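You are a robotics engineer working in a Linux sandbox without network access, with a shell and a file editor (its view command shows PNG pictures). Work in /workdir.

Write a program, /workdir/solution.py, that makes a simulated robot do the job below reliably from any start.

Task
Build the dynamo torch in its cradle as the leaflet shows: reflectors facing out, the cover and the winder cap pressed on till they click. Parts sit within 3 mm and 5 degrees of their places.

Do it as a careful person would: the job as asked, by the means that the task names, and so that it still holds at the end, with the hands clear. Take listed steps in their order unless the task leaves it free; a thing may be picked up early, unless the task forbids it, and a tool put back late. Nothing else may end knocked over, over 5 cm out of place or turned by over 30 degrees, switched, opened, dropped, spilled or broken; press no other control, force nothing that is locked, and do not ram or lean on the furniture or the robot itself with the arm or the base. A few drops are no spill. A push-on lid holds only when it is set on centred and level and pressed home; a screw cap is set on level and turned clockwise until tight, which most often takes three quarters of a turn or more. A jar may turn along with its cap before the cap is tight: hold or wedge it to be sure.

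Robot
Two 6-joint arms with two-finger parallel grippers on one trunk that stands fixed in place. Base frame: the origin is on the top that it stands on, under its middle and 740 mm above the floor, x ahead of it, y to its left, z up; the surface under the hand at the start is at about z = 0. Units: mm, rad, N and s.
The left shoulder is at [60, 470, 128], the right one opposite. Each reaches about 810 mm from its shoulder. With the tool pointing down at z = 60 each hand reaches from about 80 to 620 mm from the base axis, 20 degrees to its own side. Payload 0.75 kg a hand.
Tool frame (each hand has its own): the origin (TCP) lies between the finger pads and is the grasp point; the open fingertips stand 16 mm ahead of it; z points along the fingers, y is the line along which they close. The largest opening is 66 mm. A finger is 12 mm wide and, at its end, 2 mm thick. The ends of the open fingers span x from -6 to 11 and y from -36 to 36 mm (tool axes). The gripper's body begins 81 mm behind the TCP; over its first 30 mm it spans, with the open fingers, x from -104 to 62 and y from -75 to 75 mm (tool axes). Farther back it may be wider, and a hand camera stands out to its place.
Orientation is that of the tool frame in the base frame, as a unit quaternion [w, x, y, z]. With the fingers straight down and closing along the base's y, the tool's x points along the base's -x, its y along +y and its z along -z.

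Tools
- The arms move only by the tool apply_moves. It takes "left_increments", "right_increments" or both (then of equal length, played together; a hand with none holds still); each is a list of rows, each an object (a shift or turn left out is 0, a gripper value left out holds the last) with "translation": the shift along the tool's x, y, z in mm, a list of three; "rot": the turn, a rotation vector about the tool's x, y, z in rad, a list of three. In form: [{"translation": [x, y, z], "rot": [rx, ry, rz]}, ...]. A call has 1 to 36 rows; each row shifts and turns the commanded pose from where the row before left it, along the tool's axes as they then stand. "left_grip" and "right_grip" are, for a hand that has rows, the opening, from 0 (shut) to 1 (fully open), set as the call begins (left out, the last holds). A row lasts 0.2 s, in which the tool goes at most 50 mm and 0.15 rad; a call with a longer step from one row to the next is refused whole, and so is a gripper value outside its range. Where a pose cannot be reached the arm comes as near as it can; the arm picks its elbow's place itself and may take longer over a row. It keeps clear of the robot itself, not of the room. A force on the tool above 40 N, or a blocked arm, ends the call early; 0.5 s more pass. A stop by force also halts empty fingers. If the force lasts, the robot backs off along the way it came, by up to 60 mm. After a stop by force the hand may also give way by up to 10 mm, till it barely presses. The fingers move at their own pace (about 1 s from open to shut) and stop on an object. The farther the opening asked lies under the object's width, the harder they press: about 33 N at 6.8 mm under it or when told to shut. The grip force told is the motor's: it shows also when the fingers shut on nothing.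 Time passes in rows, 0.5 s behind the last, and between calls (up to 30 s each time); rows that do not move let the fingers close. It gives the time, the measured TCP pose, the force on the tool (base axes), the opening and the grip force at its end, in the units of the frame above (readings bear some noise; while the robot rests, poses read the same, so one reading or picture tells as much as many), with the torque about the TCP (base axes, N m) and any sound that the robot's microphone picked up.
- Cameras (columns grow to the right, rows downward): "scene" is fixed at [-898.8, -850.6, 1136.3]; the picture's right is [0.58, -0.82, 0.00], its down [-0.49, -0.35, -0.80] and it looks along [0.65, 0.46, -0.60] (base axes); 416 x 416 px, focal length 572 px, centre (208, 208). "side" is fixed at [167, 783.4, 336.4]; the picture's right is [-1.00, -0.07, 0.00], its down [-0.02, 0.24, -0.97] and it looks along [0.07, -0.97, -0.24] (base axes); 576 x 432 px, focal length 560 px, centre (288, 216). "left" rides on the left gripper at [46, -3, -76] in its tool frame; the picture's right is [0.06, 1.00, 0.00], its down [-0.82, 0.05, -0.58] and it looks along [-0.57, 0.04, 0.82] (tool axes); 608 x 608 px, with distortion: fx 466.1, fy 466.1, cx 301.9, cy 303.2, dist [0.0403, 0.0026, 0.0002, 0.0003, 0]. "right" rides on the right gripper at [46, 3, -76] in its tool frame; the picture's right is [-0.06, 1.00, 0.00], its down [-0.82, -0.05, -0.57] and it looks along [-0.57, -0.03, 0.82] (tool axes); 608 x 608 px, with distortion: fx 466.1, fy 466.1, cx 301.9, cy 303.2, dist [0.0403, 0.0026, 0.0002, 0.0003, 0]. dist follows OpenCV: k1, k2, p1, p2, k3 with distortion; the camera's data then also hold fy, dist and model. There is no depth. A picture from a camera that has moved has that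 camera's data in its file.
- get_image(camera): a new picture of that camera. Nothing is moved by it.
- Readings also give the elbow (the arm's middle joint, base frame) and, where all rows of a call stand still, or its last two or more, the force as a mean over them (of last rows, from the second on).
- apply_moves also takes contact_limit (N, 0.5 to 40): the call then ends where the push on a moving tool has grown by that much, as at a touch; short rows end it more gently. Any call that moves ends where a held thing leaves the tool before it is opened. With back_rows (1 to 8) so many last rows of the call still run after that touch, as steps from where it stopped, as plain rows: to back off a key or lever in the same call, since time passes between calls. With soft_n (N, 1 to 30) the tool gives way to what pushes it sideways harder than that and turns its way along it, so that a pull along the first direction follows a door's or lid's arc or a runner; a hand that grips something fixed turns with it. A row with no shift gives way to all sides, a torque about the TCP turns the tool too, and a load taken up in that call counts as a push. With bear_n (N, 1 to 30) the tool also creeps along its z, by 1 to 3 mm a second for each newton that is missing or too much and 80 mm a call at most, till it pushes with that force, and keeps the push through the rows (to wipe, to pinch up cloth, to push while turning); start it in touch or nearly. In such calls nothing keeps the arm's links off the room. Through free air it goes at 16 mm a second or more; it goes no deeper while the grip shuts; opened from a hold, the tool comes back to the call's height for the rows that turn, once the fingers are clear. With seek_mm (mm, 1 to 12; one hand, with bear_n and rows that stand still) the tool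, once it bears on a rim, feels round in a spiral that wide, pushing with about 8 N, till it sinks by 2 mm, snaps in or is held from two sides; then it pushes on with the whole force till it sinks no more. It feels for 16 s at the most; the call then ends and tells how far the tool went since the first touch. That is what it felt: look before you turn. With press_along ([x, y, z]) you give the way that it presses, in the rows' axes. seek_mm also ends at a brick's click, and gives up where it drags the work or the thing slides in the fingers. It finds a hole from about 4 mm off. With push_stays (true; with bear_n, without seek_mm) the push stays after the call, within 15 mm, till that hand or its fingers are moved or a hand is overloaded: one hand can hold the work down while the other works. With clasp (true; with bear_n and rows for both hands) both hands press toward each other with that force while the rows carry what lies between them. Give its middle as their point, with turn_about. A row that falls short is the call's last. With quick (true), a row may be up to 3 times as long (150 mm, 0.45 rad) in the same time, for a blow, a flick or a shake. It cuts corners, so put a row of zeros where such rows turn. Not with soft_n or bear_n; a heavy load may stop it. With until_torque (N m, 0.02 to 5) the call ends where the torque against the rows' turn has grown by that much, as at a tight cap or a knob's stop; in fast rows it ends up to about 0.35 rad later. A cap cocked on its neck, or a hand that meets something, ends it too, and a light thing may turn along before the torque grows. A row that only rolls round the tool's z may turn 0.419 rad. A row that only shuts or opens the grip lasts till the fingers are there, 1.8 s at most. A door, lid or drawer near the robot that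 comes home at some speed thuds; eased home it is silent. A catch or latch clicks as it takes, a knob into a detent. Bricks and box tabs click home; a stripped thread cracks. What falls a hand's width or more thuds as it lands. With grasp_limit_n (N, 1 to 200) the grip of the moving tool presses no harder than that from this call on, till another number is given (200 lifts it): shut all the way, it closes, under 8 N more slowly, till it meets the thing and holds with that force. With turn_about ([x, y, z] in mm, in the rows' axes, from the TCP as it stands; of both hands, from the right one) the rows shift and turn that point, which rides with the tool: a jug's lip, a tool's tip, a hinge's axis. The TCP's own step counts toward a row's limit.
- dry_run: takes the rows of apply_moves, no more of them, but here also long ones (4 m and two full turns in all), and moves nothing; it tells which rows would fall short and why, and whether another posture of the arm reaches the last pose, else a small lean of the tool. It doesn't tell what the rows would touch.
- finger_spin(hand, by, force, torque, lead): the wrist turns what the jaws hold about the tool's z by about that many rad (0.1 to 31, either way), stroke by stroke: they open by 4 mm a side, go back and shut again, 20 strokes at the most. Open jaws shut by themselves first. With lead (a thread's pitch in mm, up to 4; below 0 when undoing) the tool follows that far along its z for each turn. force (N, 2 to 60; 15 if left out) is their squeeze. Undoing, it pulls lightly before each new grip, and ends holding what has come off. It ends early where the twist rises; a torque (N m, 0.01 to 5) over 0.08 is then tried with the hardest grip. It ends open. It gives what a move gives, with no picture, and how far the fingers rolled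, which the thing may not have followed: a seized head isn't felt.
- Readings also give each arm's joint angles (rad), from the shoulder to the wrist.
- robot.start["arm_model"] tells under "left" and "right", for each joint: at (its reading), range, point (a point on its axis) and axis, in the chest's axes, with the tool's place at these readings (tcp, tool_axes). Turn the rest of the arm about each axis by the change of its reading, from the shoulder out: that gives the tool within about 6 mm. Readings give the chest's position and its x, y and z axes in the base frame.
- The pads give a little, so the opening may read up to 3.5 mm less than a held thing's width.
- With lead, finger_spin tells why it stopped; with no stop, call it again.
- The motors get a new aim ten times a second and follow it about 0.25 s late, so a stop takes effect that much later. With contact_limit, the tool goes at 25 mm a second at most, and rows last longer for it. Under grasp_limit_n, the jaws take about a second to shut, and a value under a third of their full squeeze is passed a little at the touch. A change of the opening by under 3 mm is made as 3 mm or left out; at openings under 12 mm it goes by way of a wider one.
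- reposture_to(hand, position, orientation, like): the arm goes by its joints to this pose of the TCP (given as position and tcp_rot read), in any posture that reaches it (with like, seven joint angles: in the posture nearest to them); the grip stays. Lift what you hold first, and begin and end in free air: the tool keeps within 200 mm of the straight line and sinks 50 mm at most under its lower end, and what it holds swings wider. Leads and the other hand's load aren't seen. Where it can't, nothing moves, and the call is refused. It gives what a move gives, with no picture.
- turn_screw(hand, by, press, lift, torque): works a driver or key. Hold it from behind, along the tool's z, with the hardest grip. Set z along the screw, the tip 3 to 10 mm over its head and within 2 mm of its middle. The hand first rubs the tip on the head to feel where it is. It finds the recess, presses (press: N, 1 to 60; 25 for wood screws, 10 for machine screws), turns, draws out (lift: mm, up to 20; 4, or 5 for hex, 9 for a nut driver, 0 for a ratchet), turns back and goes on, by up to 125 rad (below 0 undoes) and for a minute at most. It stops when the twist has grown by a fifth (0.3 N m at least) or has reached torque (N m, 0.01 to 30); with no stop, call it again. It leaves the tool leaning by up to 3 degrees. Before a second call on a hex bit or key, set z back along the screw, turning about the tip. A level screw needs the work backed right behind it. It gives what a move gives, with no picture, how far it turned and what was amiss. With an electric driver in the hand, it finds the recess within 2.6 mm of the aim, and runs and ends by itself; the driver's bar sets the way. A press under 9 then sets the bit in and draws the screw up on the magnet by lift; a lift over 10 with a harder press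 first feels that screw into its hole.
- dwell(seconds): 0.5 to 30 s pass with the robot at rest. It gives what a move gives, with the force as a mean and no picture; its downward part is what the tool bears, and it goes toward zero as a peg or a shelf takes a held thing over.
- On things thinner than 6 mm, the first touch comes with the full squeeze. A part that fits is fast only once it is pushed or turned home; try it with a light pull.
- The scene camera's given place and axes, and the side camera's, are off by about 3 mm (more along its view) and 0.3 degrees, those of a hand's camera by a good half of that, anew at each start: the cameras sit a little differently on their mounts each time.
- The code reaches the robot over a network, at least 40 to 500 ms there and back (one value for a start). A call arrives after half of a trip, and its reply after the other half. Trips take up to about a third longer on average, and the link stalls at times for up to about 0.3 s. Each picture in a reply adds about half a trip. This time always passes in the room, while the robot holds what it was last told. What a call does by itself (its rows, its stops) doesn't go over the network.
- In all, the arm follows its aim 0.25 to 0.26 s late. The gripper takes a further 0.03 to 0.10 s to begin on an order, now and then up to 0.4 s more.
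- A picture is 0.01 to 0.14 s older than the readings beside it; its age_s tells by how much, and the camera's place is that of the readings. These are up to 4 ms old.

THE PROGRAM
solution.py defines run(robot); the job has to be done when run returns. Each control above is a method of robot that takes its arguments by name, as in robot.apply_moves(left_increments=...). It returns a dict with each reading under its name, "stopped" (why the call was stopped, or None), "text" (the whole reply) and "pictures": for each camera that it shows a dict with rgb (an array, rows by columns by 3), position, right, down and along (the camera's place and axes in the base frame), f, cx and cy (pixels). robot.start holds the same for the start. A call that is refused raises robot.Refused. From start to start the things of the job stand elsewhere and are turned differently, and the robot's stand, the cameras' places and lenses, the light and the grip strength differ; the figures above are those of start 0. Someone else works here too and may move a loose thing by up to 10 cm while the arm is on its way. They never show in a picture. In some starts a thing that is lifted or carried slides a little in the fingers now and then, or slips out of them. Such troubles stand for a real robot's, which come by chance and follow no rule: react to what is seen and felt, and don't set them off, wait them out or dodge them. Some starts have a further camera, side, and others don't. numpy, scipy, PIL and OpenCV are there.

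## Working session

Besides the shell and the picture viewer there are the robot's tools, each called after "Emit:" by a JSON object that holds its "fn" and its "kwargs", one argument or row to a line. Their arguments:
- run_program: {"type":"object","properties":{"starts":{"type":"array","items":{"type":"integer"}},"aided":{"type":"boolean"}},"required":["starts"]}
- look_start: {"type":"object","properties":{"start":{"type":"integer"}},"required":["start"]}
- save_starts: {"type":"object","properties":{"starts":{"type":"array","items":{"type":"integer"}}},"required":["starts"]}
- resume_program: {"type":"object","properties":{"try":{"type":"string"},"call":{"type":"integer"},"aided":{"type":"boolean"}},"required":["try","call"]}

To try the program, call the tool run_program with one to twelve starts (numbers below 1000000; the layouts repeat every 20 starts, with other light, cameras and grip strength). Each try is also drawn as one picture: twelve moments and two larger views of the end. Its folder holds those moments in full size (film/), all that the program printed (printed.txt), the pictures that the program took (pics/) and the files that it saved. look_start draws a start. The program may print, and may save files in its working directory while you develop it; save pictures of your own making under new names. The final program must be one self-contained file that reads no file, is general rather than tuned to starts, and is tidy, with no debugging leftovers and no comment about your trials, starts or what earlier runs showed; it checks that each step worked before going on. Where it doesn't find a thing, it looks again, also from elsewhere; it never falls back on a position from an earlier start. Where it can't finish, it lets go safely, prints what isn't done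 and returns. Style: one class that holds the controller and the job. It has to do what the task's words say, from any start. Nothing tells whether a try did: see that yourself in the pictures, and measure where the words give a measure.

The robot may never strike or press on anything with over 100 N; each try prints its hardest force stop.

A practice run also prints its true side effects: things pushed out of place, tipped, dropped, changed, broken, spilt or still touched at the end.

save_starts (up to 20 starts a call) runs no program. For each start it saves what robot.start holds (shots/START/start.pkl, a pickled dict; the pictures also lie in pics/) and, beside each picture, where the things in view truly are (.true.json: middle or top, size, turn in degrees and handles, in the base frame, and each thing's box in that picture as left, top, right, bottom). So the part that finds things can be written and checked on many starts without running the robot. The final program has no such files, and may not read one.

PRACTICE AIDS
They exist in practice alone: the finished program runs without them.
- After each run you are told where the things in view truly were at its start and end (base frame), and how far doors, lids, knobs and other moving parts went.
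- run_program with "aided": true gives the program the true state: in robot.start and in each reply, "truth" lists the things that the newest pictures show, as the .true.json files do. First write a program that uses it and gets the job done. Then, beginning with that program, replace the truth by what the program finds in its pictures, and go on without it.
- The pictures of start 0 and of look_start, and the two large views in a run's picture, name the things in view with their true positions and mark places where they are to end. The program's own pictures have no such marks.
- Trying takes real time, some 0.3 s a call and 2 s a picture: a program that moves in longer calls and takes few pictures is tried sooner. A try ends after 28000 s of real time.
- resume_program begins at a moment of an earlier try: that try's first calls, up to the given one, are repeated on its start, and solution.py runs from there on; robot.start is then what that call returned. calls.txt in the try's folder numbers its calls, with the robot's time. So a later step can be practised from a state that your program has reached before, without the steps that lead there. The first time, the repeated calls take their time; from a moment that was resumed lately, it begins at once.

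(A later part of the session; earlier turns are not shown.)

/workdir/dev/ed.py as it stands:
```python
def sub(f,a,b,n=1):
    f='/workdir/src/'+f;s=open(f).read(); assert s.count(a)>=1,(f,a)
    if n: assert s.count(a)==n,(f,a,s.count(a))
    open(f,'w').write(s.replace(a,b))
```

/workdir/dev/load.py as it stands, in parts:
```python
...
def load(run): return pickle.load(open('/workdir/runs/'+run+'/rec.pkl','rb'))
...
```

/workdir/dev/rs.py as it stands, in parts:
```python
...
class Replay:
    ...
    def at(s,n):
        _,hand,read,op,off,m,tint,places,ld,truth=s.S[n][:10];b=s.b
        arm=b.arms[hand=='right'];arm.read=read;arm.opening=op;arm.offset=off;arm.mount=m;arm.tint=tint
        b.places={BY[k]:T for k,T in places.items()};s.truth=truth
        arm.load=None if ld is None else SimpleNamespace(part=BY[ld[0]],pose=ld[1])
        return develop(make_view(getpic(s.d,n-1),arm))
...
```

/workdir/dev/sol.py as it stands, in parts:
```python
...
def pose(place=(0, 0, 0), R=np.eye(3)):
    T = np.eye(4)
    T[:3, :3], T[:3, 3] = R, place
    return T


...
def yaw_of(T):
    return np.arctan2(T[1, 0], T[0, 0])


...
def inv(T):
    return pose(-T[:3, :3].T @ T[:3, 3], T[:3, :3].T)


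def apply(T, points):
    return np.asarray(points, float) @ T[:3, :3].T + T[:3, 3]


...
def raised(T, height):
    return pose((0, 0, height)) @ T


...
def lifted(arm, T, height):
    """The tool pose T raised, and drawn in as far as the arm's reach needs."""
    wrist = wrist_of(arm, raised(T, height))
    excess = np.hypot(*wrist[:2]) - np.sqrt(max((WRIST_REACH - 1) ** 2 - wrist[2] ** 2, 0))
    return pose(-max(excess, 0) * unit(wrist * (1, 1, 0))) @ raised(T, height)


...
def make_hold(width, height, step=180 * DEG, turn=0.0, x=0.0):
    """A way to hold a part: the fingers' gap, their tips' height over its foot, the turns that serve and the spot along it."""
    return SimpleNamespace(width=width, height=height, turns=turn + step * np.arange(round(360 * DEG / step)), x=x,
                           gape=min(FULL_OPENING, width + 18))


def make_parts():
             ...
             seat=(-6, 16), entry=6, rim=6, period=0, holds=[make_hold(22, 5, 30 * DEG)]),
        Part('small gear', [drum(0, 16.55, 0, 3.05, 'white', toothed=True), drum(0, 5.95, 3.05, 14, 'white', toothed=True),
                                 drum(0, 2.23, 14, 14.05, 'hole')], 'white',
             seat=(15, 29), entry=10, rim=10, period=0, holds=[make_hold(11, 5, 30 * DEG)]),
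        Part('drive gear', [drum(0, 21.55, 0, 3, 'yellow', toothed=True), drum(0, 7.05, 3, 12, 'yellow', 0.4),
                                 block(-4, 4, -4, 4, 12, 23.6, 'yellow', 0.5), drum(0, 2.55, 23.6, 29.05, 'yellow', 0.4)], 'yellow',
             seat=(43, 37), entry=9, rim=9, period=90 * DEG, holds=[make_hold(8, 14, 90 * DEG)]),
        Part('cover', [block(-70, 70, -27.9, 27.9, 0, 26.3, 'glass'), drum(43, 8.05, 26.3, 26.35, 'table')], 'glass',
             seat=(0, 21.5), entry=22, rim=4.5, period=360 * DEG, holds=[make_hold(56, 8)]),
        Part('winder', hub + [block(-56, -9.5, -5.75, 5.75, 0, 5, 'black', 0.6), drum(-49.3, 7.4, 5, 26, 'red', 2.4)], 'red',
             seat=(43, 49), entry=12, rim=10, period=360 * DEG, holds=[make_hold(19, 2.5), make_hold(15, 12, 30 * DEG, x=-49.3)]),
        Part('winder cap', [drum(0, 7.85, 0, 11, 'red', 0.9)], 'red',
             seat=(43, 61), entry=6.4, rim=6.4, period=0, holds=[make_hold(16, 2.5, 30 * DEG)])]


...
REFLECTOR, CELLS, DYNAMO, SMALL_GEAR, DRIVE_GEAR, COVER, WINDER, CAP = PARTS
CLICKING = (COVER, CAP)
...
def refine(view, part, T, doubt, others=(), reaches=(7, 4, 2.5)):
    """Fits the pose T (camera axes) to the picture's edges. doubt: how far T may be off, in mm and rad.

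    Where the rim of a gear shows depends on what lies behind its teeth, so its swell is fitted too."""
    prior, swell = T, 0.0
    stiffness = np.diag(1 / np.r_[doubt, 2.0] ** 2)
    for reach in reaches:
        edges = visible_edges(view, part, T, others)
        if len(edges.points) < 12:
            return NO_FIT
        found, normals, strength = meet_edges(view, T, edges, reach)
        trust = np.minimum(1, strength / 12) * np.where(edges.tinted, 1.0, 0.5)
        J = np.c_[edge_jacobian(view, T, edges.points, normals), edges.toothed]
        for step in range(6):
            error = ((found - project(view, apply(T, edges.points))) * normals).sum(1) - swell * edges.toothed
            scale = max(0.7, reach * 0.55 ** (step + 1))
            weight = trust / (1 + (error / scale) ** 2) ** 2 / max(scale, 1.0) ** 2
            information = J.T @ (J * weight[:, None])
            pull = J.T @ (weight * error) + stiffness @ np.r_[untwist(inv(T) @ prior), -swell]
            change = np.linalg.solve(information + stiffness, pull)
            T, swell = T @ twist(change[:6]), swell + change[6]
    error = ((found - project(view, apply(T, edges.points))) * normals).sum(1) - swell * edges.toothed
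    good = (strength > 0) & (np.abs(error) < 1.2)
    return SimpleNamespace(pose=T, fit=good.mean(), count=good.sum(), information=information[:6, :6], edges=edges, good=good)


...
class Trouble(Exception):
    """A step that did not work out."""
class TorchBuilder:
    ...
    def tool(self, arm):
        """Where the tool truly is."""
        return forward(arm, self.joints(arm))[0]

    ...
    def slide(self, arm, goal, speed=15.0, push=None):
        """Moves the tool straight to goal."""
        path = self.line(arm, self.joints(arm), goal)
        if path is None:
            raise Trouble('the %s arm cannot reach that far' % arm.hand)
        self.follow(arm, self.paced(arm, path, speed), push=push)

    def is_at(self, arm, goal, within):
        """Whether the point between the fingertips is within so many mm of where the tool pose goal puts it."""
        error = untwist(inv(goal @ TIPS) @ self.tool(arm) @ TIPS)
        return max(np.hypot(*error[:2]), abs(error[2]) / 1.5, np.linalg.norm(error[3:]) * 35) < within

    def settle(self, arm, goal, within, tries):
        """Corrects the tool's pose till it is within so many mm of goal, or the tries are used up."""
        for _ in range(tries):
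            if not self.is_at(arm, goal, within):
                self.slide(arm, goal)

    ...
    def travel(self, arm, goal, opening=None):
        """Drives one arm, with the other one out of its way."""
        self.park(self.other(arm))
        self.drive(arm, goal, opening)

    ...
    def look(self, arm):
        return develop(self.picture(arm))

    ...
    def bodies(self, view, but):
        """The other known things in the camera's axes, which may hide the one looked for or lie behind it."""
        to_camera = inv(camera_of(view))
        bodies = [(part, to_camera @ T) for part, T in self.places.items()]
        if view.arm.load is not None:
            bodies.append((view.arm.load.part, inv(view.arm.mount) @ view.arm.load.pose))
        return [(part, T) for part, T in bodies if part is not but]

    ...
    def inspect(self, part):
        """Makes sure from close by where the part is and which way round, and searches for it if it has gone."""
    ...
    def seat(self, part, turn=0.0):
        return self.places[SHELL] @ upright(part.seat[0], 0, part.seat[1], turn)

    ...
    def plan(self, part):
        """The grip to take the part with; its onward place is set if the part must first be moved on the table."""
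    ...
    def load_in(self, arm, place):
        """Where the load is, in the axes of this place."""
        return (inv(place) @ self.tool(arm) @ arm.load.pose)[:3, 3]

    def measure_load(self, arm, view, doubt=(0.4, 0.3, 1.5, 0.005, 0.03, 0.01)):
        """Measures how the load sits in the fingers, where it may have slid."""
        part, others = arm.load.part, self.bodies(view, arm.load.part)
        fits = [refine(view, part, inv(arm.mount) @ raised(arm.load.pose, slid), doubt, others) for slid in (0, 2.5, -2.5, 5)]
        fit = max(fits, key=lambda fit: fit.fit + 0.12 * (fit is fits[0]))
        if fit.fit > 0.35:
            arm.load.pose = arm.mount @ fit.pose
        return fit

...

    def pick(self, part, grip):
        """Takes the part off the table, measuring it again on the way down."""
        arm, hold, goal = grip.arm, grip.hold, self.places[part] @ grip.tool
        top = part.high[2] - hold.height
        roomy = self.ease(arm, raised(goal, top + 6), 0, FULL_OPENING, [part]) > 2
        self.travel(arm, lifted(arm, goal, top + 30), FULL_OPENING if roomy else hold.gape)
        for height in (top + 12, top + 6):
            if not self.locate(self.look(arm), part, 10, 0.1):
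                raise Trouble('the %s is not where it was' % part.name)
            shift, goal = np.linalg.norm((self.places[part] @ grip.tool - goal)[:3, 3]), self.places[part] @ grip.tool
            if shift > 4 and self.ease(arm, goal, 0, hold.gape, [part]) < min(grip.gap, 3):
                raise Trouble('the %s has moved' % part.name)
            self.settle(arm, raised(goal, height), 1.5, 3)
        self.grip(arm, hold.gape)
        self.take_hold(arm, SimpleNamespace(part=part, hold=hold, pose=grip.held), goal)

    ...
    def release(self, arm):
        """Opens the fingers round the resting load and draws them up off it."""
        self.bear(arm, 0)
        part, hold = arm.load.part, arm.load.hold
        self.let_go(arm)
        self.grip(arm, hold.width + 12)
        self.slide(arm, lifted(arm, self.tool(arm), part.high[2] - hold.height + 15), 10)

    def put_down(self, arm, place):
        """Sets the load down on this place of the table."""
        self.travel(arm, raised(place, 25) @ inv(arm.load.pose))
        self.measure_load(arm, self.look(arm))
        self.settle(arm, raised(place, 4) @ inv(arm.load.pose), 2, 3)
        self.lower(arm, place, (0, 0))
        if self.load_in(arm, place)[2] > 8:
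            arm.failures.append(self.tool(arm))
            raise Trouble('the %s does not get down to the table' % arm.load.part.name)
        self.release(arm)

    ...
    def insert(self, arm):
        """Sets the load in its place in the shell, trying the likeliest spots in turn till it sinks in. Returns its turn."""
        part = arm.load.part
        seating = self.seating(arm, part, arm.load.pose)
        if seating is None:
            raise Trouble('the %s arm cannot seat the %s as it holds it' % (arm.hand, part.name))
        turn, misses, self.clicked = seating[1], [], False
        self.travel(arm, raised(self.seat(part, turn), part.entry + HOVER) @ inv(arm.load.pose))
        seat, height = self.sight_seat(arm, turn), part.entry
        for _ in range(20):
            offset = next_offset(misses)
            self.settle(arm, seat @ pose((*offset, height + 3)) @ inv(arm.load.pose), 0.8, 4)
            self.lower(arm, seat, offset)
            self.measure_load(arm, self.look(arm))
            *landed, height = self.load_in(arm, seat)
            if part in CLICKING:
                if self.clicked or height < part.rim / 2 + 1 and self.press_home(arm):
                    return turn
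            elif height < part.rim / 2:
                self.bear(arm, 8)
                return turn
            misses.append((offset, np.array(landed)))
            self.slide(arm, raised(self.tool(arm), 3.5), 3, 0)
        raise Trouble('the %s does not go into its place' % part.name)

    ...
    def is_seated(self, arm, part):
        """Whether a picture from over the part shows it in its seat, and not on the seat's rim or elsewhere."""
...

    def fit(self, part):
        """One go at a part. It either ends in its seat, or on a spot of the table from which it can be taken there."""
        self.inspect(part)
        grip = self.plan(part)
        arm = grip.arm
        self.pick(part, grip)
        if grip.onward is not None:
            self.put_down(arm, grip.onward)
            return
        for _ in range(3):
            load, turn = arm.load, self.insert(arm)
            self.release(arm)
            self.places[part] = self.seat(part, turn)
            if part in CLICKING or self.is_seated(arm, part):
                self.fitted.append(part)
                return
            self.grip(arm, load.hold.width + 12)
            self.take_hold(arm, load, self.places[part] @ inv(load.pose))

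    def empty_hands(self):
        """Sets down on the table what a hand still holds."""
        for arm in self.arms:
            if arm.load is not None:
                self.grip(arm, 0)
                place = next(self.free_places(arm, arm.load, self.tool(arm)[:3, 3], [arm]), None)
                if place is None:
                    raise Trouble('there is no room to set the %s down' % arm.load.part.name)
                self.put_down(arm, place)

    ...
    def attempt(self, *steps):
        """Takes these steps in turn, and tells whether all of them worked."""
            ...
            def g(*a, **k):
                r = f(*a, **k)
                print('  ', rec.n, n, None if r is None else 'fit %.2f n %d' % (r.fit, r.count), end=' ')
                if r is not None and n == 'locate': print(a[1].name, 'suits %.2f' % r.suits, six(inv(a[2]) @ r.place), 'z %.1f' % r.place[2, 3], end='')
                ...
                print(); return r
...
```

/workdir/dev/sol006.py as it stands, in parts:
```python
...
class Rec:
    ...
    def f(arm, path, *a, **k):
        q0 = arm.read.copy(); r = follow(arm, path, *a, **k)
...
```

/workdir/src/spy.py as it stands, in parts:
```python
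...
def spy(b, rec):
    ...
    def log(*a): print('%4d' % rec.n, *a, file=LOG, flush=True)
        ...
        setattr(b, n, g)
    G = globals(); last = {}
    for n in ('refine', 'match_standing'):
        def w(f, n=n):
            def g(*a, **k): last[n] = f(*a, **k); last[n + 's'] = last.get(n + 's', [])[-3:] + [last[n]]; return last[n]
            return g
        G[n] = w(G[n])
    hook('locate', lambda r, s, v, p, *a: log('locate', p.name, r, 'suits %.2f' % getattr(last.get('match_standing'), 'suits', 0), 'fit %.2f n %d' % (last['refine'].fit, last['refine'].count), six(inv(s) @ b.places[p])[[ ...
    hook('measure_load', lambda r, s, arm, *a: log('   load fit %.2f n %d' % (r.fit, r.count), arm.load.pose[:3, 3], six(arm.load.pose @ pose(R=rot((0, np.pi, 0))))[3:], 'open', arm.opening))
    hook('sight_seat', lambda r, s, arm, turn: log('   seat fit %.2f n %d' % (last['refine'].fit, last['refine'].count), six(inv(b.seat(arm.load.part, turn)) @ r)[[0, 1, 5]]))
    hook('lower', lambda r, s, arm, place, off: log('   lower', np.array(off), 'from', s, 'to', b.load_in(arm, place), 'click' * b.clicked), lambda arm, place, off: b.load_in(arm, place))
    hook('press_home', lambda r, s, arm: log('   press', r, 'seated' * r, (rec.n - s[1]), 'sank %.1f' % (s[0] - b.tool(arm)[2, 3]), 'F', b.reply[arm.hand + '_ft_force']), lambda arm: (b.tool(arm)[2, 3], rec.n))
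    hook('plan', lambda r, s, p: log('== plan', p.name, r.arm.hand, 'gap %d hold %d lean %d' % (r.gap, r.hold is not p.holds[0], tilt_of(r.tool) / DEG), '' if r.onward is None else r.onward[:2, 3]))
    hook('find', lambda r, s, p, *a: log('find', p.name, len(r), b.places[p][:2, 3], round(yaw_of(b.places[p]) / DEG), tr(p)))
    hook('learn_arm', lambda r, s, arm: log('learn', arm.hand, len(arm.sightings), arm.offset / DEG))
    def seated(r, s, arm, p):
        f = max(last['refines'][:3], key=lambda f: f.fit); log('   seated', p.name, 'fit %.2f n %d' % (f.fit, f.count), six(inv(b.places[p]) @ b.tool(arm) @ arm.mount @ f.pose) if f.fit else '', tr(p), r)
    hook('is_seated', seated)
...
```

```bash
cd /workdir/dev; python3 - <<'E'
from ed import *
H='7_handling.py'
s=open('/workdir/src/'+H).read()
def between(a,b,new):
    global s
    i=s.index(a);j=s.index(b,i);s=s[:i]+new+s[j:]
between('    def measure_load','    def pick(','''    def measure_load(self, arm, view, just_taken=False):
        """Measures how the load sits in the fingers, and tells whether the picture showed it.

        It may shift sideways as they shut and slide down as it is carried, so these are tried first."""
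        part, others = arm.load.part, self.bodies(view, arm.load.part)
        sideways, down = (0, -2, 2, -4, 4), (0, 2.5, -2.5, 5)
        far_down = (*down, -5, -7.5, -10, *np.arange(7.5, part.high[2] - arm.load.hold.height, 2.5))
        doubt = (1.2, 0.3, 0.7, 0.005, 0.03, 0.015) if just_taken else (0.4, 0.3, 1.5, 0.005, 0.03, 0.01)
        for shifts in (product(sideways, [0]) if just_taken else product([0], down), product(sideways[:3], far_down)):
            fits = [refine(view, part, inv(arm.mount) @ pose((x, 0, z)) @ arm.load.pose, doubt, others) for x, z in shifts]
            fit = max(fits, key=lambda fit: fit.fit + 0.12 * (fit is fits[0]))
            if fit.fit > 0.42:
                arm.load.pose = arm.mount @ fit.pose
                return True
        return False

    def take_hold(self, part, grip, goal):
        """Lowers the open fingers round the part till the tool is at goal, shuts them on it and lifts it."""
        arm, hold, opening = grip.arm, grip.hold, grip.arm.opening
        self.slide(arm, raised(goal, 1), 8)
        self.settle(arm, goal, 1.2, 4)
        self.settle(arm, goal, 2, 4)
        if not self.is_at(arm, goal, 2.5):
            arm.failures.append(goal)
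            raise Trouble('the fingers do not get down beside the %s' % part.name)
        x, _, z = apply(inv(self.tool(arm)) @ self.places[part], (hold.x, 0, 0))
        self.grip(arm, 0)
        if not -3.6 < arm.opening - hold.width < (-0.5 if part is DRIVE_GEAR else 1.5):
            self.grip(arm, opening)
            arm.failures.append(goal)
            raise Trouble('the fingers have no good hold of the %s' % part.name)
        arm.load = SimpleNamespace(part=part, hold=hold, pose=pose((x, 0, z), grip.held[:3, :3]) @ pose((-hold.x, 0, 0)))
        del self.places[part]
        self.measure_load(arm, self.look(arm), just_taken=True)
        self.slide(arm, lifted(arm, self.tool(arm), 20), 8)

''')
s=s.replace("self.take_hold(arm, SimpleNamespace(part=part, hold=hold, pose=grip.held), goal)","self.take_hold(part, grip, goal)")
s=s.replace("        if self.load_in(arm, place)[2] > 8:","        if self.measure_load(arm, self.look(arm)) and self.load_in(arm, place)[2] > 8:")
s=s.replace(" till it sinks in. Returns its turn."," till it sinks in.").replace("return turn\n","return\n")
between('    def fit(','    def empty_hands','''    def install(self, part, grip):
        """Inserts the held part, and takes it up anew if it slips from the fingers over its seat or does not sit right."""
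        arm = grip.arm
        for _ in range(3):
            inserted = self.attempt(lambda: self.insert(arm), lambda: self.release(arm))
            if arm.load is not None or np.linalg.norm((self.places[part] - self.seat(part))[:2, 3]) > 10:
                return
            self.places[part] = self.seat(part, np.pi * round(yaw_of(inv(self.seat(part)) @ self.places[part]) / np.pi))
            if inserted and (part in CLICKING or self.is_seated(arm, part)):
                self.fitted.append(part)
                return
            goal = self.places[part] @ inv(grip.held)
            self.travel(arm, lifted(arm, goal, part.high[2] + part.rim), grip.hold.width + 12)
            self.take_hold(part, grip, goal)

    def fit(self, part):
        """One go at a part: it goes into its seat, or to a spot of the table from which it can be taken there."""
        self.inspect(part)
        grip = self.plan(part)
        self.pick(part, grip)
        if grip.onward is None:
            self.install(part, grip)
        else:
            self.put_down(grip.arm, grip.onward)

''')
open('/workdir/src/'+H,'w').write(s)
sub('3_parts.py','make_hold(56, 8)','make_hold(56, 5)')
sub('4_vision.py','(np.abs(error) < 1.2)','(np.abs(error) < 1.2 + edges.toothed)')
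sub('spy.py',"log('   load fit %.2f n %d' % (r.fit, r.count),","log('   load fit %.2f n %d of %d' % (*max(((f.fit, f.count) for f in last['refines'] if f.fit and (not r or np.allclose(arm.mount @ f.pose, arm.load.pose))), default=(0, 0)), len(last['refines'])),")
sub('spy.py',"'open', arm.opening))","'open', arm.opening), lambda *a: last.update(refines=[]))")
sub('spy.py',"last.get(n + 's', [])[-3:]","last.get(n + 's', [])[-80:]")
sub('spy.py',"last['refines'][:3]","last['refines'][-4:-1]")
E
cat > t5.py <<'E'
from rs import *
import sol
F=[];r0=sol.refine
def rr(*a,**k): F.append(r0(*a,**k));return F[-1]
sol.refine=rr;D={}
for run in sys.argv[1:]:
    R=Replay(run);first=True;bad=0
    for l in R.log:
        if '== plan' in l: first=True
        if 'load fit' not in l: continue
        n=int(l.split()[0])
        if n not in R.S or bad>5: continue
        v=R.at(n);b=R.b;arm=v.arm;part=arm.load.part;arm.load.hold=part.holds[0];p0=arm.load.pose;F.clear();t=time.time()
        ok=b.measure_load(arm,v,first);f=max((f.fit for f in F if f.fit and (not ok or np.allclose(arm.mount@f.pose,arm.load.pose))),default=0)
        old=np.array(l.split('[')[1].split(']')[0].split(),float)
        wrong=max((g.fit for g in F if g.fit and np.linalg.norm((arm.mount@g.pose-arm.load.pose)[:3,3])>2),default=0)
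        D.setdefault(part.name,[]).append((f,wrong))
        if len(F)>5 or np.linalg.norm(old-arm.load.pose[:3,3])>1: bad+=1;print(run,n,part.name,first,ok,len(F),'%.2f'%f,'prior',p0[:3,3],'old',old,'new',arm.load.pose[:3,3],'%.1fs'%(time.time()-t))
        first=False
for k,v in D.items(): v=np.array(v);print(k,len(v),'right',np.percentile(v[:,0],[0,10,50]),'wrong',np.percentile(v[:,1],[50,90,100]))
E
(python3 t5.py 024_start99948 024_start61785 024_start55564 024_start345691 023_start3160 023_start17441 023_start28902 > /tmp/a.txt 2>&1 &  sleep 5; python3 t5.py 024_start456712 024_start567833 024_start678954 024_start789075 023_start40523 023_start77306 023_start83227 >/tmp/b.txt 2>&1; wait); cat /tmp/a.txt /tmp/b.txt
```

```text
024_start99948 265 cover True True 44 0.80 prior [ 1.71  0.   25.14] old [ 1.71  0.   25.14] new [ 1.42 -0.02 36.62] 1.1s
024_start99948 268 cover False True 43 0.92 prior [ 1.71  0.   25.14] old [ 1.71  0.   25.14] new [ 1.8  -0.23 36.11] 1.3s
024_start99948 277 cover False True 43 0.92 prior [ 1.71  0.   25.14] old [ 1.71  0.   25.14] new [ 1.87 -0.18 41.1 ] 1.1s
024_start99948 286 cover False True 43 0.93 prior [ 1.71  0.   25.14] old [ 1.71  0.   25.14] new [ 1.89 -0.22 40.46] 1.3s
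024_start99948 295 cover False True 43 0.90 prior [ 1.71  0.   25.14] old [ 1.71  0.   25.14] new [ 2.02 -0.21 40.06] 1.1s
024_start99948 345 cover True True 5 0.58 prior [ 1.31  0.   22.98] old [ 1.27  0.14 20.67] new [ 0.42  0.03 22.16] 0.1s
024_start61785 159 dynamo True True 5 0.69 prior [ 2.29  0.   22.01] old [ 1.52  0.05 19.35] new [ 0.62  0.11 21.94] 0.2s
024_start61785 190 small gear True True 5 0.53 prior [ 3.04  0.   21.24] old [ 3.02  0.01 18.66] new [ 1.84  0.04 21.08] 0.2s
024_start61785 288 cover True True 44 0.67 prior [ 1.61  0.   25.52] old [ 2.89  0.04 22.54] new [ 2.92  0.03 22.54] 1.0s
024_start55564 133 cell pack True True 5 0.72 prior [-0.56  0.   29.11] old [-0.1  -0.11 27.07] new [-0.62 -0.04 28.64] 0.1s
024_start55564 195 dynamo True True 5 0.66 prior [ 2.82  0.   20.3 ] old [ 1.95 -0.13 17.76] new [ 1.1  -0.15 20.27] 0.2s
024_start55564 230 small gear True True 29 0.64 prior [ 3.05  0.   22.08] old [ 2.73  0.12 19.14] new [ 3.62  0.09 17.24] 1.1s
024_start55564 256 small gear True True 29 0.67 prior [ 1.56  0.   22.42] old [ 2.97 -0.1  19.82] new [ 4.    0.01 17.63] 1.1s
024_start55564 447 winder cap True True 5 0.91 prior [ 3.1   0.   19.73] old [ 2.1  -0.02 17.87] new [ 1.38 -0.06 19.11] 0.1s
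024_start345691 204 small gear True True 29 0.63 prior [ 2.9   0.   21.03] old [ 2.43 -0.02 18.27] new [ 3.65  0.07 15.91] 1.1s
023_start3160 196 small gear True True 5 0.52 prior [ 2.75  0.   22.2 ] old [ 2.75  0.   22.2 ] new [-0.74 -0.11 22.1 ] 0.2s
023_start3160 199 small gear False True 28 0.58 prior [ 2.75  0.   22.2 ] old [ 2.75  0.   22.2 ] new [ 1.05  0.01 18.95] 1.2s
023_start3160 205 small gear False True 28 0.55 prior [ 2.75  0.   22.2 ] old [ 2.75  0.   22.2 ] new [ 0.55 -0.01 20.15] 1.1s
023_start3160 213 small gear False True 28 0.61 prior [ 2.75  0.   22.2 ] old [ 2.75  0.   22.2 ] new [ 0.76 -0.02 19.5 ] 1.1s
023_start3160 219 small gear False True 28 0.61 prior [ 2.75  0.   22.2 ] old [ 2.75  0.   22.2 ] new [ 0.97  0.01 18.97] 1.1s
023_start3160 228 small gear False True 28 0.61 prior [ 2.75  0.   22.2 ] old [ 2.75  0.   22.2 ] new [ 0.81 -0.02 19.56] 1.1s
023_start17441 196 small gear True True 5 0.44 prior [ 2.21  0.   22.71] old [ 2.9   0.01 20.25] new [ 1.91  0.12 22.31] 0.2s
reflector block 21 right [0.79 0.85 0.9 ] wrong [0.15 0.31 0.68]
cell pack 23 right [0.6  0.62 0.79] wrong [0.31 0.4  0.49]
dynamo 21 right [0.56 0.66 0.73] wrong [0.31 0.42 0.69]
small gear 29 right [0.44 0.49 0.58] wrong [0.36 0.51 0.61]
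drive gear 20 right [0.5  0.52 0.59] wrong [0.4  0.46 0.5 ]
cover 25 right [0.46 0.53 0.66] wrong [0.49 0.61 0.83]
winder 19 right [0.53 0.54 0.67] wrong [0.35 0.48 0.56]
winder cap 26 right [0.74 0.83 0.92] wrong [0.26 0.42 0.5 ]
024_start456712 370 winder cap True True 5 1.00 prior [ 1.54  0.   19.48] old [ 0.54  0.01 17.46] new [-0.17 -0.07 19.02] 0.1s
024_start567833 263 drive gear True True 5 0.73 prior [ 1.79  0.   28.21] old [ 2.97  0.04 25.86] new [ 2.13 -0.   28.22] 0.2s
024_start678954 360 winder True True 5 0.60 prior [  1.72 -49.3   28.74] old [  2.65 -49.75  26.95] new [  2.   -49.66  28.64] 0.1s
023_start77306 97 reflector block True True 38 0.84 prior [ 1.93  0.   26.58] old [ 2.58 -0.08 22.92] new [ 2.58 -0.08 22.92] 1.0s
reflector block 25 right [0.73 0.78 0.89] wrong [0.16 0.58 0.71]
cell pack 23 right [0.53 0.6  0.79] wrong [0.3  0.38 0.54]
dynamo 21 right [0.65 0.68 0.73] wrong [0.29 0.68 0.76]
small gear 21 right [0.42 0.45 0.53] wrong [0.31 0.42 0.45]
drive gear 23 right [0.45 0.5  0.61] wrong [0.38 0.52 0.57]
cover 25 right [0.5  0.53 0.67] wrong [0.37 0.67 0.73]
winder 23 right [0.52 0.62 0.69] wrong [0.36 0.48 0.61]
winder cap 22 right [0.78 0.83 0.88] wrong [0.26 0.38 0.44]
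```

```bash
cd /workdir && ls && wc -l src/*.py && cat build.py && cat src/0_const.py src/6_seeing.py
```

```text
__pycache__
build.py
dev
layouts.py
old
pics
runs
shots
solution.py
src
start0
    37 src/0_const.py
   232 src/1_geometry.py
    78 src/2_solids.py
    81 src/3_parts.py
   359 src/4_vision.py
   214 src/5_motion.py
   202 src/6_seeing.py
   303 src/7_handling.py
    31 src/aid.py
    24 src/rec.py
    52 src/spy.py
    39 src/x1.py
    74 src/x2.py
    24 src/x3.py
    54 src/x4.py
    21 src/x5.py
    32 src/x6.py
    36 src/x7.py
  1893 total
import sys,glob,os
os.chdir('/workdir/src')
g=open('1_geometry.py').read();c=open('0_const.py').read()
g=g.replace("DOWN = np.diag([-1.0, 1.0, -1.0])\n","DOWN = np.diag([-1.0, 1.0, -1.0])\n"+c)
out=g
for f in sorted(glob.glob('[2-9]_*.py')):
    s=open(f).read(); out+=('\n' if s.startswith('    ') else '\n\n')+s
for f in sys.argv[1:]: out+='\n\n'+open(f+'.py').read()
open('/workdir/solution.py','w').write(out)
WRIST_REACH = 596.0                                           # shoulder to wrist, with the elbow still bent
JOINT_STIFFNESS = np.array([43.0, 265, 227, 10, 37, 10])      # N m / rad
JOINT_LOAD = np.array([0, 10.0, 8.3, 0, 0, 0])                # N at the tool that would bend each joint as the arm's weight does
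JOINT_PLAY = np.array([5, 4, 7.5, 2, 2, 4.5]) * 1e-3          # how far friction makes a joint trail its aim, in rad
JOINT_PLAY_RISE = np.array([0, 14, 0, 0, 0, 0]) * 1e-3        # and how much more for each metre of lever
LEAFLET_HALF, LEAFLET_TOP, LEAFLET_SLOPE = 210.0, 265.0, 63 * DEG
WORK_AREA = np.array([(-110.0, -560.0), (640.0, 560.0)])
LOOKOUTS = ((250, 220), (200, 60), (330, 380), (130, 250))       # x and |y| of the places to look around from
CLUTTER_TOP = 135.0
HOVER = 22.0                                                  # how far over its entry a load waits for a picture
LEANS = [(roll * DEG, pitch * DEG) for roll in (0, -6, 6, -12, 12) for pitch in (0, -12, 12, -25, 25, -35, 35)]
FULL_OPENING = 66.0
TIPS = np.array([[1, 0, 0, 2.0], [0, 1, 0, 0], [0, 0, 1, 16.0], [0, 0, 0, 1]])
FINGER = ((-10.4, 0.1, -40), (-1.2, 0.1, 16), (7.2, 0.1, 16), (8.7, 2.2, 16), (15.5, 19.2, -20))    # x, thickness, z

# Colours against the table's, as logarithms: the ranges of red/green, blue/green and brightness, and their slack.
COLOURS = dict(
    table=((-0.02, 0.02), (-0.025, 0.025), (-0.5, 0.3), (0.015, 0.02, 0.25)),
    wood=((0.17, 0.38), (-0.45, -0.15), (-0.6, 0.5), (0.04, 0.05, 0.25)),
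    red=((0.55, 1.25), (-0.3, 0.05), (-1.6, 0.0), (0.1, 0.08, 0.25)),
    groove=((0.55, 1.25), (-0.3, 0.05), (-1.9, -0.3), (0.1, 0.08, 0.25)),
    steel=((0.06, 0.2), (-0.08, 0.1), (-0.6, 0.7), (0.02, 0.04, 0.25)),
    black=((0.02, 0.14), (0.0, 0.14), (-1.7, -0.55), (0.04, 0.04, 0.12)),
    white=((0.04, 0.1), (0.0, 0.09), (0.15, 0.6), (0.02, 0.03, 0.15)),
    green=((-1.0, -0.35), (-0.5, -0.1), (-0.9, 0.5), (0.1, 0.06, 0.25)),
    yellow=((0.15, 0.35), (-1.2, -0.55), (-0.4, 0.5), (0.04, 0.1, 0.25)),
    copper=((0.35, 0.8), (-0.6, -0.2), (-1.1, -0.1), (0.08, 0.08, 0.25)),
    brass=((0.22, 0.55), (-1.2, -0.45), (-0.9, 0.5), (0.05, 0.12, 0.25)),
    glass=((-0.085, -0.03), (0.055, 0.13), (-0.35, 0.35), (0.015, 0.015, 0.25)),
    hole=((0.03, 0.2), (-0.1, 0.08), (-1.5, -0.2), (0.04, 0.04, 0.25)))
GREY = 120.0
NO_FIT = SimpleNamespace(fit=0.0, count=0)
MATERIAL = {name: i for i, name in enumerate(COLOURS)}
COLOUR_RANGE = np.array([np.transpose(colour[:3]) for colour in COLOURS.values()])
COLOUR_SLACK = np.array([colour[3] for colour in COLOURS.values()])
RGB = GREY * np.exp(COLOUR_RANGE.mean(1) @ np.array([[1, 0, 0], [0, 0, 1], [1, 1, 1]]))
SHINY = np.isin(list(COLOURS), ('steel', 'brass', 'copper'))
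    # ------------------------------------------------------------ looking

    def picture(self, arm):
        return make_view(self.robot.get_image(camera=arm.hand)['pictures'][arm.hand], arm)

    def look(self, arm):
        return develop(self.picture(arm))

    def pan(self, arm, x, y):
        """Pictures all round, taken by rolling the wrist high over this point on the arm's own side."""
        q = posture(arm, pose((x, y * np.sign(arm.points[1][1]), 240), DOWN))
        rolls = np.arange(-3, 4) * 2 * np.pi / 7
        postures = np.array([np.r_[q[:5], roll] for roll in (rolls if arm.read[5] < 0 else -rolls)])
        pictures = []
        for q in postures[self.clearance(arm, postures, FULL_OPENING, ['other arm']) > 20]:
            self.travel(arm, forward(arm, q)[0], FULL_OPENING)
            pictures.append(self.picture(arm))
        return pictures

    def look_around(self, views, lookouts):
        """Yields these views, and then ever more of them from one lookout after the other."""
        yield views
        for lookout in lookouts:
            views = views + [develop(picture) for arm in self.arms for picture in self.pan(arm, *lookout)]
            yield views

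    def views_of(self, arm, point, distances, leans, margin):
        """The postures, with their tool poses, from which the arm's camera sees point well above the fingers."""
        ray = arm.mount[:3, :3] @ unit(np.array([0, -0.22, 1.0]))
        turns = [rot((0, 0, yaw)) @ rot((0, lean, 0)) @ DOWN for lean in leans for yaw in np.arange(12) * 30 * DEG]
        poses = [pose(point - R @ (arm.mount[:3, 3] + distance * ray), R) for distance in distances for R in turns]
        options = [(q, T) for q, T in ((posture(arm, T), T) for T in poses) if q is not None]
        if not options:
            return []
        gaps = self.clearance(arm, np.array([q for q, _ in options]), FULL_OPENING, ['other arm'])
        return [option for option, gap in zip(options, gaps) if gap > margin]

    def look_at(self, point, distance, roll):
        """A picture of point from about this far, by the nearer arm if it can, with its wrist rolled about so far."""
        for arm in sorted(self.arms, key=lambda arm: np.linalg.norm(arm.points[1] - point)):
            options = self.views_of(arm, point, (distance, distance + 40), (-0.25, 0, 0.25), 20)
            if options:
                _, T = min(options, key=lambda option: abs(option[0][5] - roll) + 3 * tilt_of(option[1]) + option[1][2, 3] / 80)
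                self.travel(arm, T, FULL_OPENING)
                return self.look(arm)
        raise Trouble('no camera gets a view of [%d, %d]' % tuple(point[:2]))

    def bodies(self, view, but):
        """The other known things in the camera's axes, which may hide the one looked for or lie behind it."""
        to_camera = inv(camera_of(view))
        bodies = [(part, to_camera @ T) for part, T in self.places.items()]
        if view.arm.load is not None:
            bodies.append((view.arm.load.part, inv(view.arm.mount) @ view.arm.load.pose))
        return [(part, T) for part, T in bodies if part is not but]

    # ------------------------------------------------------------ calibrating

    def calibrate(self):
        """Fits the joints' offsets, the cameras' lean and the shell's place to all sightings of the shell."""
        def unpack(x):
            for arm, own in zip(self.arms, x[3:].reshape(2, 9)):
                arm.offset = own[:6] * 0.04
                arm.mount = TIPS @ pose(R=rot(own[6:] * 0.003)) @ inv(TIPS) @ arm.finger_mount
            self.places[SHELL] = upright(x[0], x[1], 0, x[2] / 100)

        def errors(x):
            unpack(x)
            out = [x[3:]]
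            for arm in self.arms:
                if arm.sightings:
                    reads, poses, weights = (np.array(column) for column in zip(*arm.sightings))
                    cameras = forward(arm, reads + arm.offset)[0] @ arm.mount
                    gaps = np.linalg.inv(cameras @ poses) @ self.places[SHELL]
                    out.append(np.einsum('nij,nj->ni', weights, np.c_[gaps[:, :3, 3], rotvec(gaps[:, :3, :3])]).ravel())
            return np.concatenate(out)

        shell = self.places[SHELL]
        start = np.r_[shell[:2, 3], yaw_of(shell) * 100, np.ravel([np.r_[arm.offset / 0.04, 0, 0, 0] for arm in self.arms])]
        unpack(least_squares(errors, start, loss='soft_l1', f_scale=2.0).x)

    def sight_shell(self, view, place):
        """Measures the shell, which is near this place, without trusting the camera's own."""
        expected = inv(camera_of(view)) @ place
        reach, scales = (45, (0.9, 0.95, 1, 1.05, 1.1)) if len(view.arm.sightings) < 3 else (15, (0.97, 1, 1.03))
        rough = match(view, SHELL, [pose(expected[:3, 3] * (k - 1)) @ spun(SHELL, expected, yaw)
                                    for k in scales for yaw in np.array([-2, -1, 0, 1, 2]) * min(0.06, reach / 400)], reach)
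        if rough is None:
            return NO_FIT
        fits = [refine(view, SHELL, rough.pose, (10, 10, 10, 0.08, 0.08, 0.08), (), reaches)
                for reaches in ((14, 9, 6, 4, 2.5), (7, 5, 4, 2.5))]
        return max(fits, key=lambda fit: fit.fit)

    def note_shell(self, view, fit):
        if fit.fit > 0.6 and fit.count > 500:
            spread = 4 * np.linalg.inv(fit.information + 1e-6 * np.eye(6)) + np.diag(np.square([0.25] * 3 + [0.002] * 3))
            view.arm.sightings.append((view.read, fit.pose, np.linalg.cholesky(np.linalg.inv(spread)).T))
            self.calibrate()

    def learn_arm(self, arm):
        """Looks at the shell from postures that differ as much as they can, to calibrate the arm."""
        views, wanted = [], len(arm.sightings) + 5
        while len(arm.sightings) < wanted and len(views) < 8:
            distances = (170, 210, 260) if views else (230, 270)
            options = self.views_of(arm, self.places[SHELL][:3, 3] + (0, 0, 15), distances, (-0.3, 0, 0.25), 35)
            if not options:
                break
            _, T = max(options, key=lambda o: min((np.abs((o[0] - view.read) * (2, 2, 2, 1, 1, 0.6)).sum() for view in views),
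                                                  default=-np.abs(o[0] - arm.read).sum()))
            self.travel(arm, T, FULL_OPENING)
            views.append(self.look(arm))
            self.note_shell(views[-1], self.sight_shell(views[-1], self.places[SHELL]))
        if len(arm.sightings) < 3:
            raise Trouble('the %s arm could not be calibrated on the shell' % arm.hand)
        return views

    # ------------------------------------------------------------ finding things

    def search(self, views, part):
        """Where the part most likely stands, going by these pictures; None if nothing looks like it."""
        area = np.prod((part.high - part.low)[:2])
        least = 1500 if part is SHELL else min(area / 40, 400)
        seeds = np.concatenate([patches(view, part.key, least, 3 * area, part.middle[2]) for view in views] + [np.zeros((0, 3))])
        seeds = seeds[self.table_room(seeds, part) > 3]
        yaws = np.arange(0, part.period or 0.1, 15 * DEG)
        best, best_merit = None, 0.25
        for _ in range(15):
            if not len(seeds):
                break
            close = np.linalg.norm(seeds[:, None] - seeds, axis=2) < 12 + part.radius / 2
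            group = close[close.sum(1).argmax()]
            place, seeds = pose(seeds[group].mean(0) - part.middle), seeds[~group]
            sharp = np.array([sharpness(view, part, place) for view in views])
            for index in np.argsort(-sharp)[:3]:
                found = match_standing(views[index], part, place, 15 + part.radius / 2, yaws)
                if found is not None and found.seen > 0.5 and sharp[index] > 0.4 * sharp.max():
                    merit = found.score * (0.2 + 0.8 * found.on_table)
                    if merit > best_merit and self.table_room(apply(found.place, [part.middle]), part)[0] > 3:
                        best, best_merit = found.place, merit
        return best

    def find(self, part, views, lookouts):
        """Puts the part on the map, looking from further places if these views do not show it. Returns all views."""
        for views in self.look_around(views, lookouts):
            place = self.search(views, part)
            if place is not None:
                self.places[part] = place
                return views
        raise Trouble('the %s is nowhere to be seen' % part.name)

    def survey(self):
        """Calibrates cameras and arms, and maps all that stands on the table."""
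        views = []
        for arm in self.arms:
            pictures = self.pan(arm, *LOOKOUTS[0])
            arm.tint, arm.sightings = table_tint(pictures), []
            arm.mount = arm.finger_mount = measure_mount([develop(picture) for picture in pictures[::2]])
            views += [develop(picture) for picture in pictures]
        self.places, self.leaflet, self.clutter = {}, None, None
        views = self.find(SHELL, views, LOOKOUTS[1:])
        place = self.places[SHELL]
        clearest = sorted(views, key=lambda view: -sharpness(view, SHELL, place))[:4]
        either_way = [(T, [self.sight_shell(view, T) for view in clearest]) for T in (place, spun(SHELL, place, np.pi))]
        self.places[SHELL], fits = max(either_way, key=lambda way: sum(fit.count for fit in way[1]))
        for view, fit in zip(clearest, fits):
            self.note_shell(view, fit)
        self.leaflet = find_leaflet(views)
        for arm in self.arms[::-1]:
            views += self.learn_arm(arm)
        self.leaflet = find_leaflet(views)
        clutter = find_clutter(views)
        self.clutter = cKDTree(clutter[self.room(clutter) > 40, :2])
        for part in sorted(PARTS, key=lambda part: -part.radius):
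            views = self.find(part, views, LOOKOUTS[1:])

    def locate(self, view, part, reach, spread):
        """Measures the part, which stands within reach of its place on the map and is turned by spread at most."""
        spread = min(spread, part.period / 2) * (part is not DRIVE_GEAR)
        expected = raised(self.places[part], -self.places[part][2, 3])
        rough = match_standing(view, part, expected, reach, np.linspace(-spread, spread, 2 * int(spread / 0.15) + 1))
        if rough is not None:
            rough = match_standing(view, part, rough.place, 4, (0, -0.1, -0.05, 0.05, 0.1) if spread else (0,))
        if rough is None or rough.suits < 0.35:
            return False
        camera = camera_of(view)
        doubt = (4, 4, 1.2, 0.012, 0.012, 0.1 if spread else 0.001)
        fit = refine(view, part, inv(camera) @ rough.place, doubt, self.bodies(view, part), (9, 6, 4, 2.5))
        if fit.fit < 0.4:
            return False
        place = camera @ fit.pose
        self.places[part] = upright(*place[:3, 3], yaw_of(place) + (square_turn(view, fit.pose) if part is DRIVE_GEAR else 0))
        return True

    def inspect(self, part):
        """Makes sure from close by where the part is and which way round, and searches for it if it has gone."""
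        for attempt in range(3):
            middle = apply(self.places[part], part.middle)
            view = self.look_at(middle, 170 + part.radius / 2, attempt)
            if self.locate(view, part, 25, np.pi):
                return
            views = [view] + [self.look_at(middle, 330, roll) for roll in (-1.5, 1.5)]
            self.find(part, views if attempt == 0 else [], LOOKOUTS[attempt:])
        raise Trouble('the %s cannot be made out' % part.name)
```

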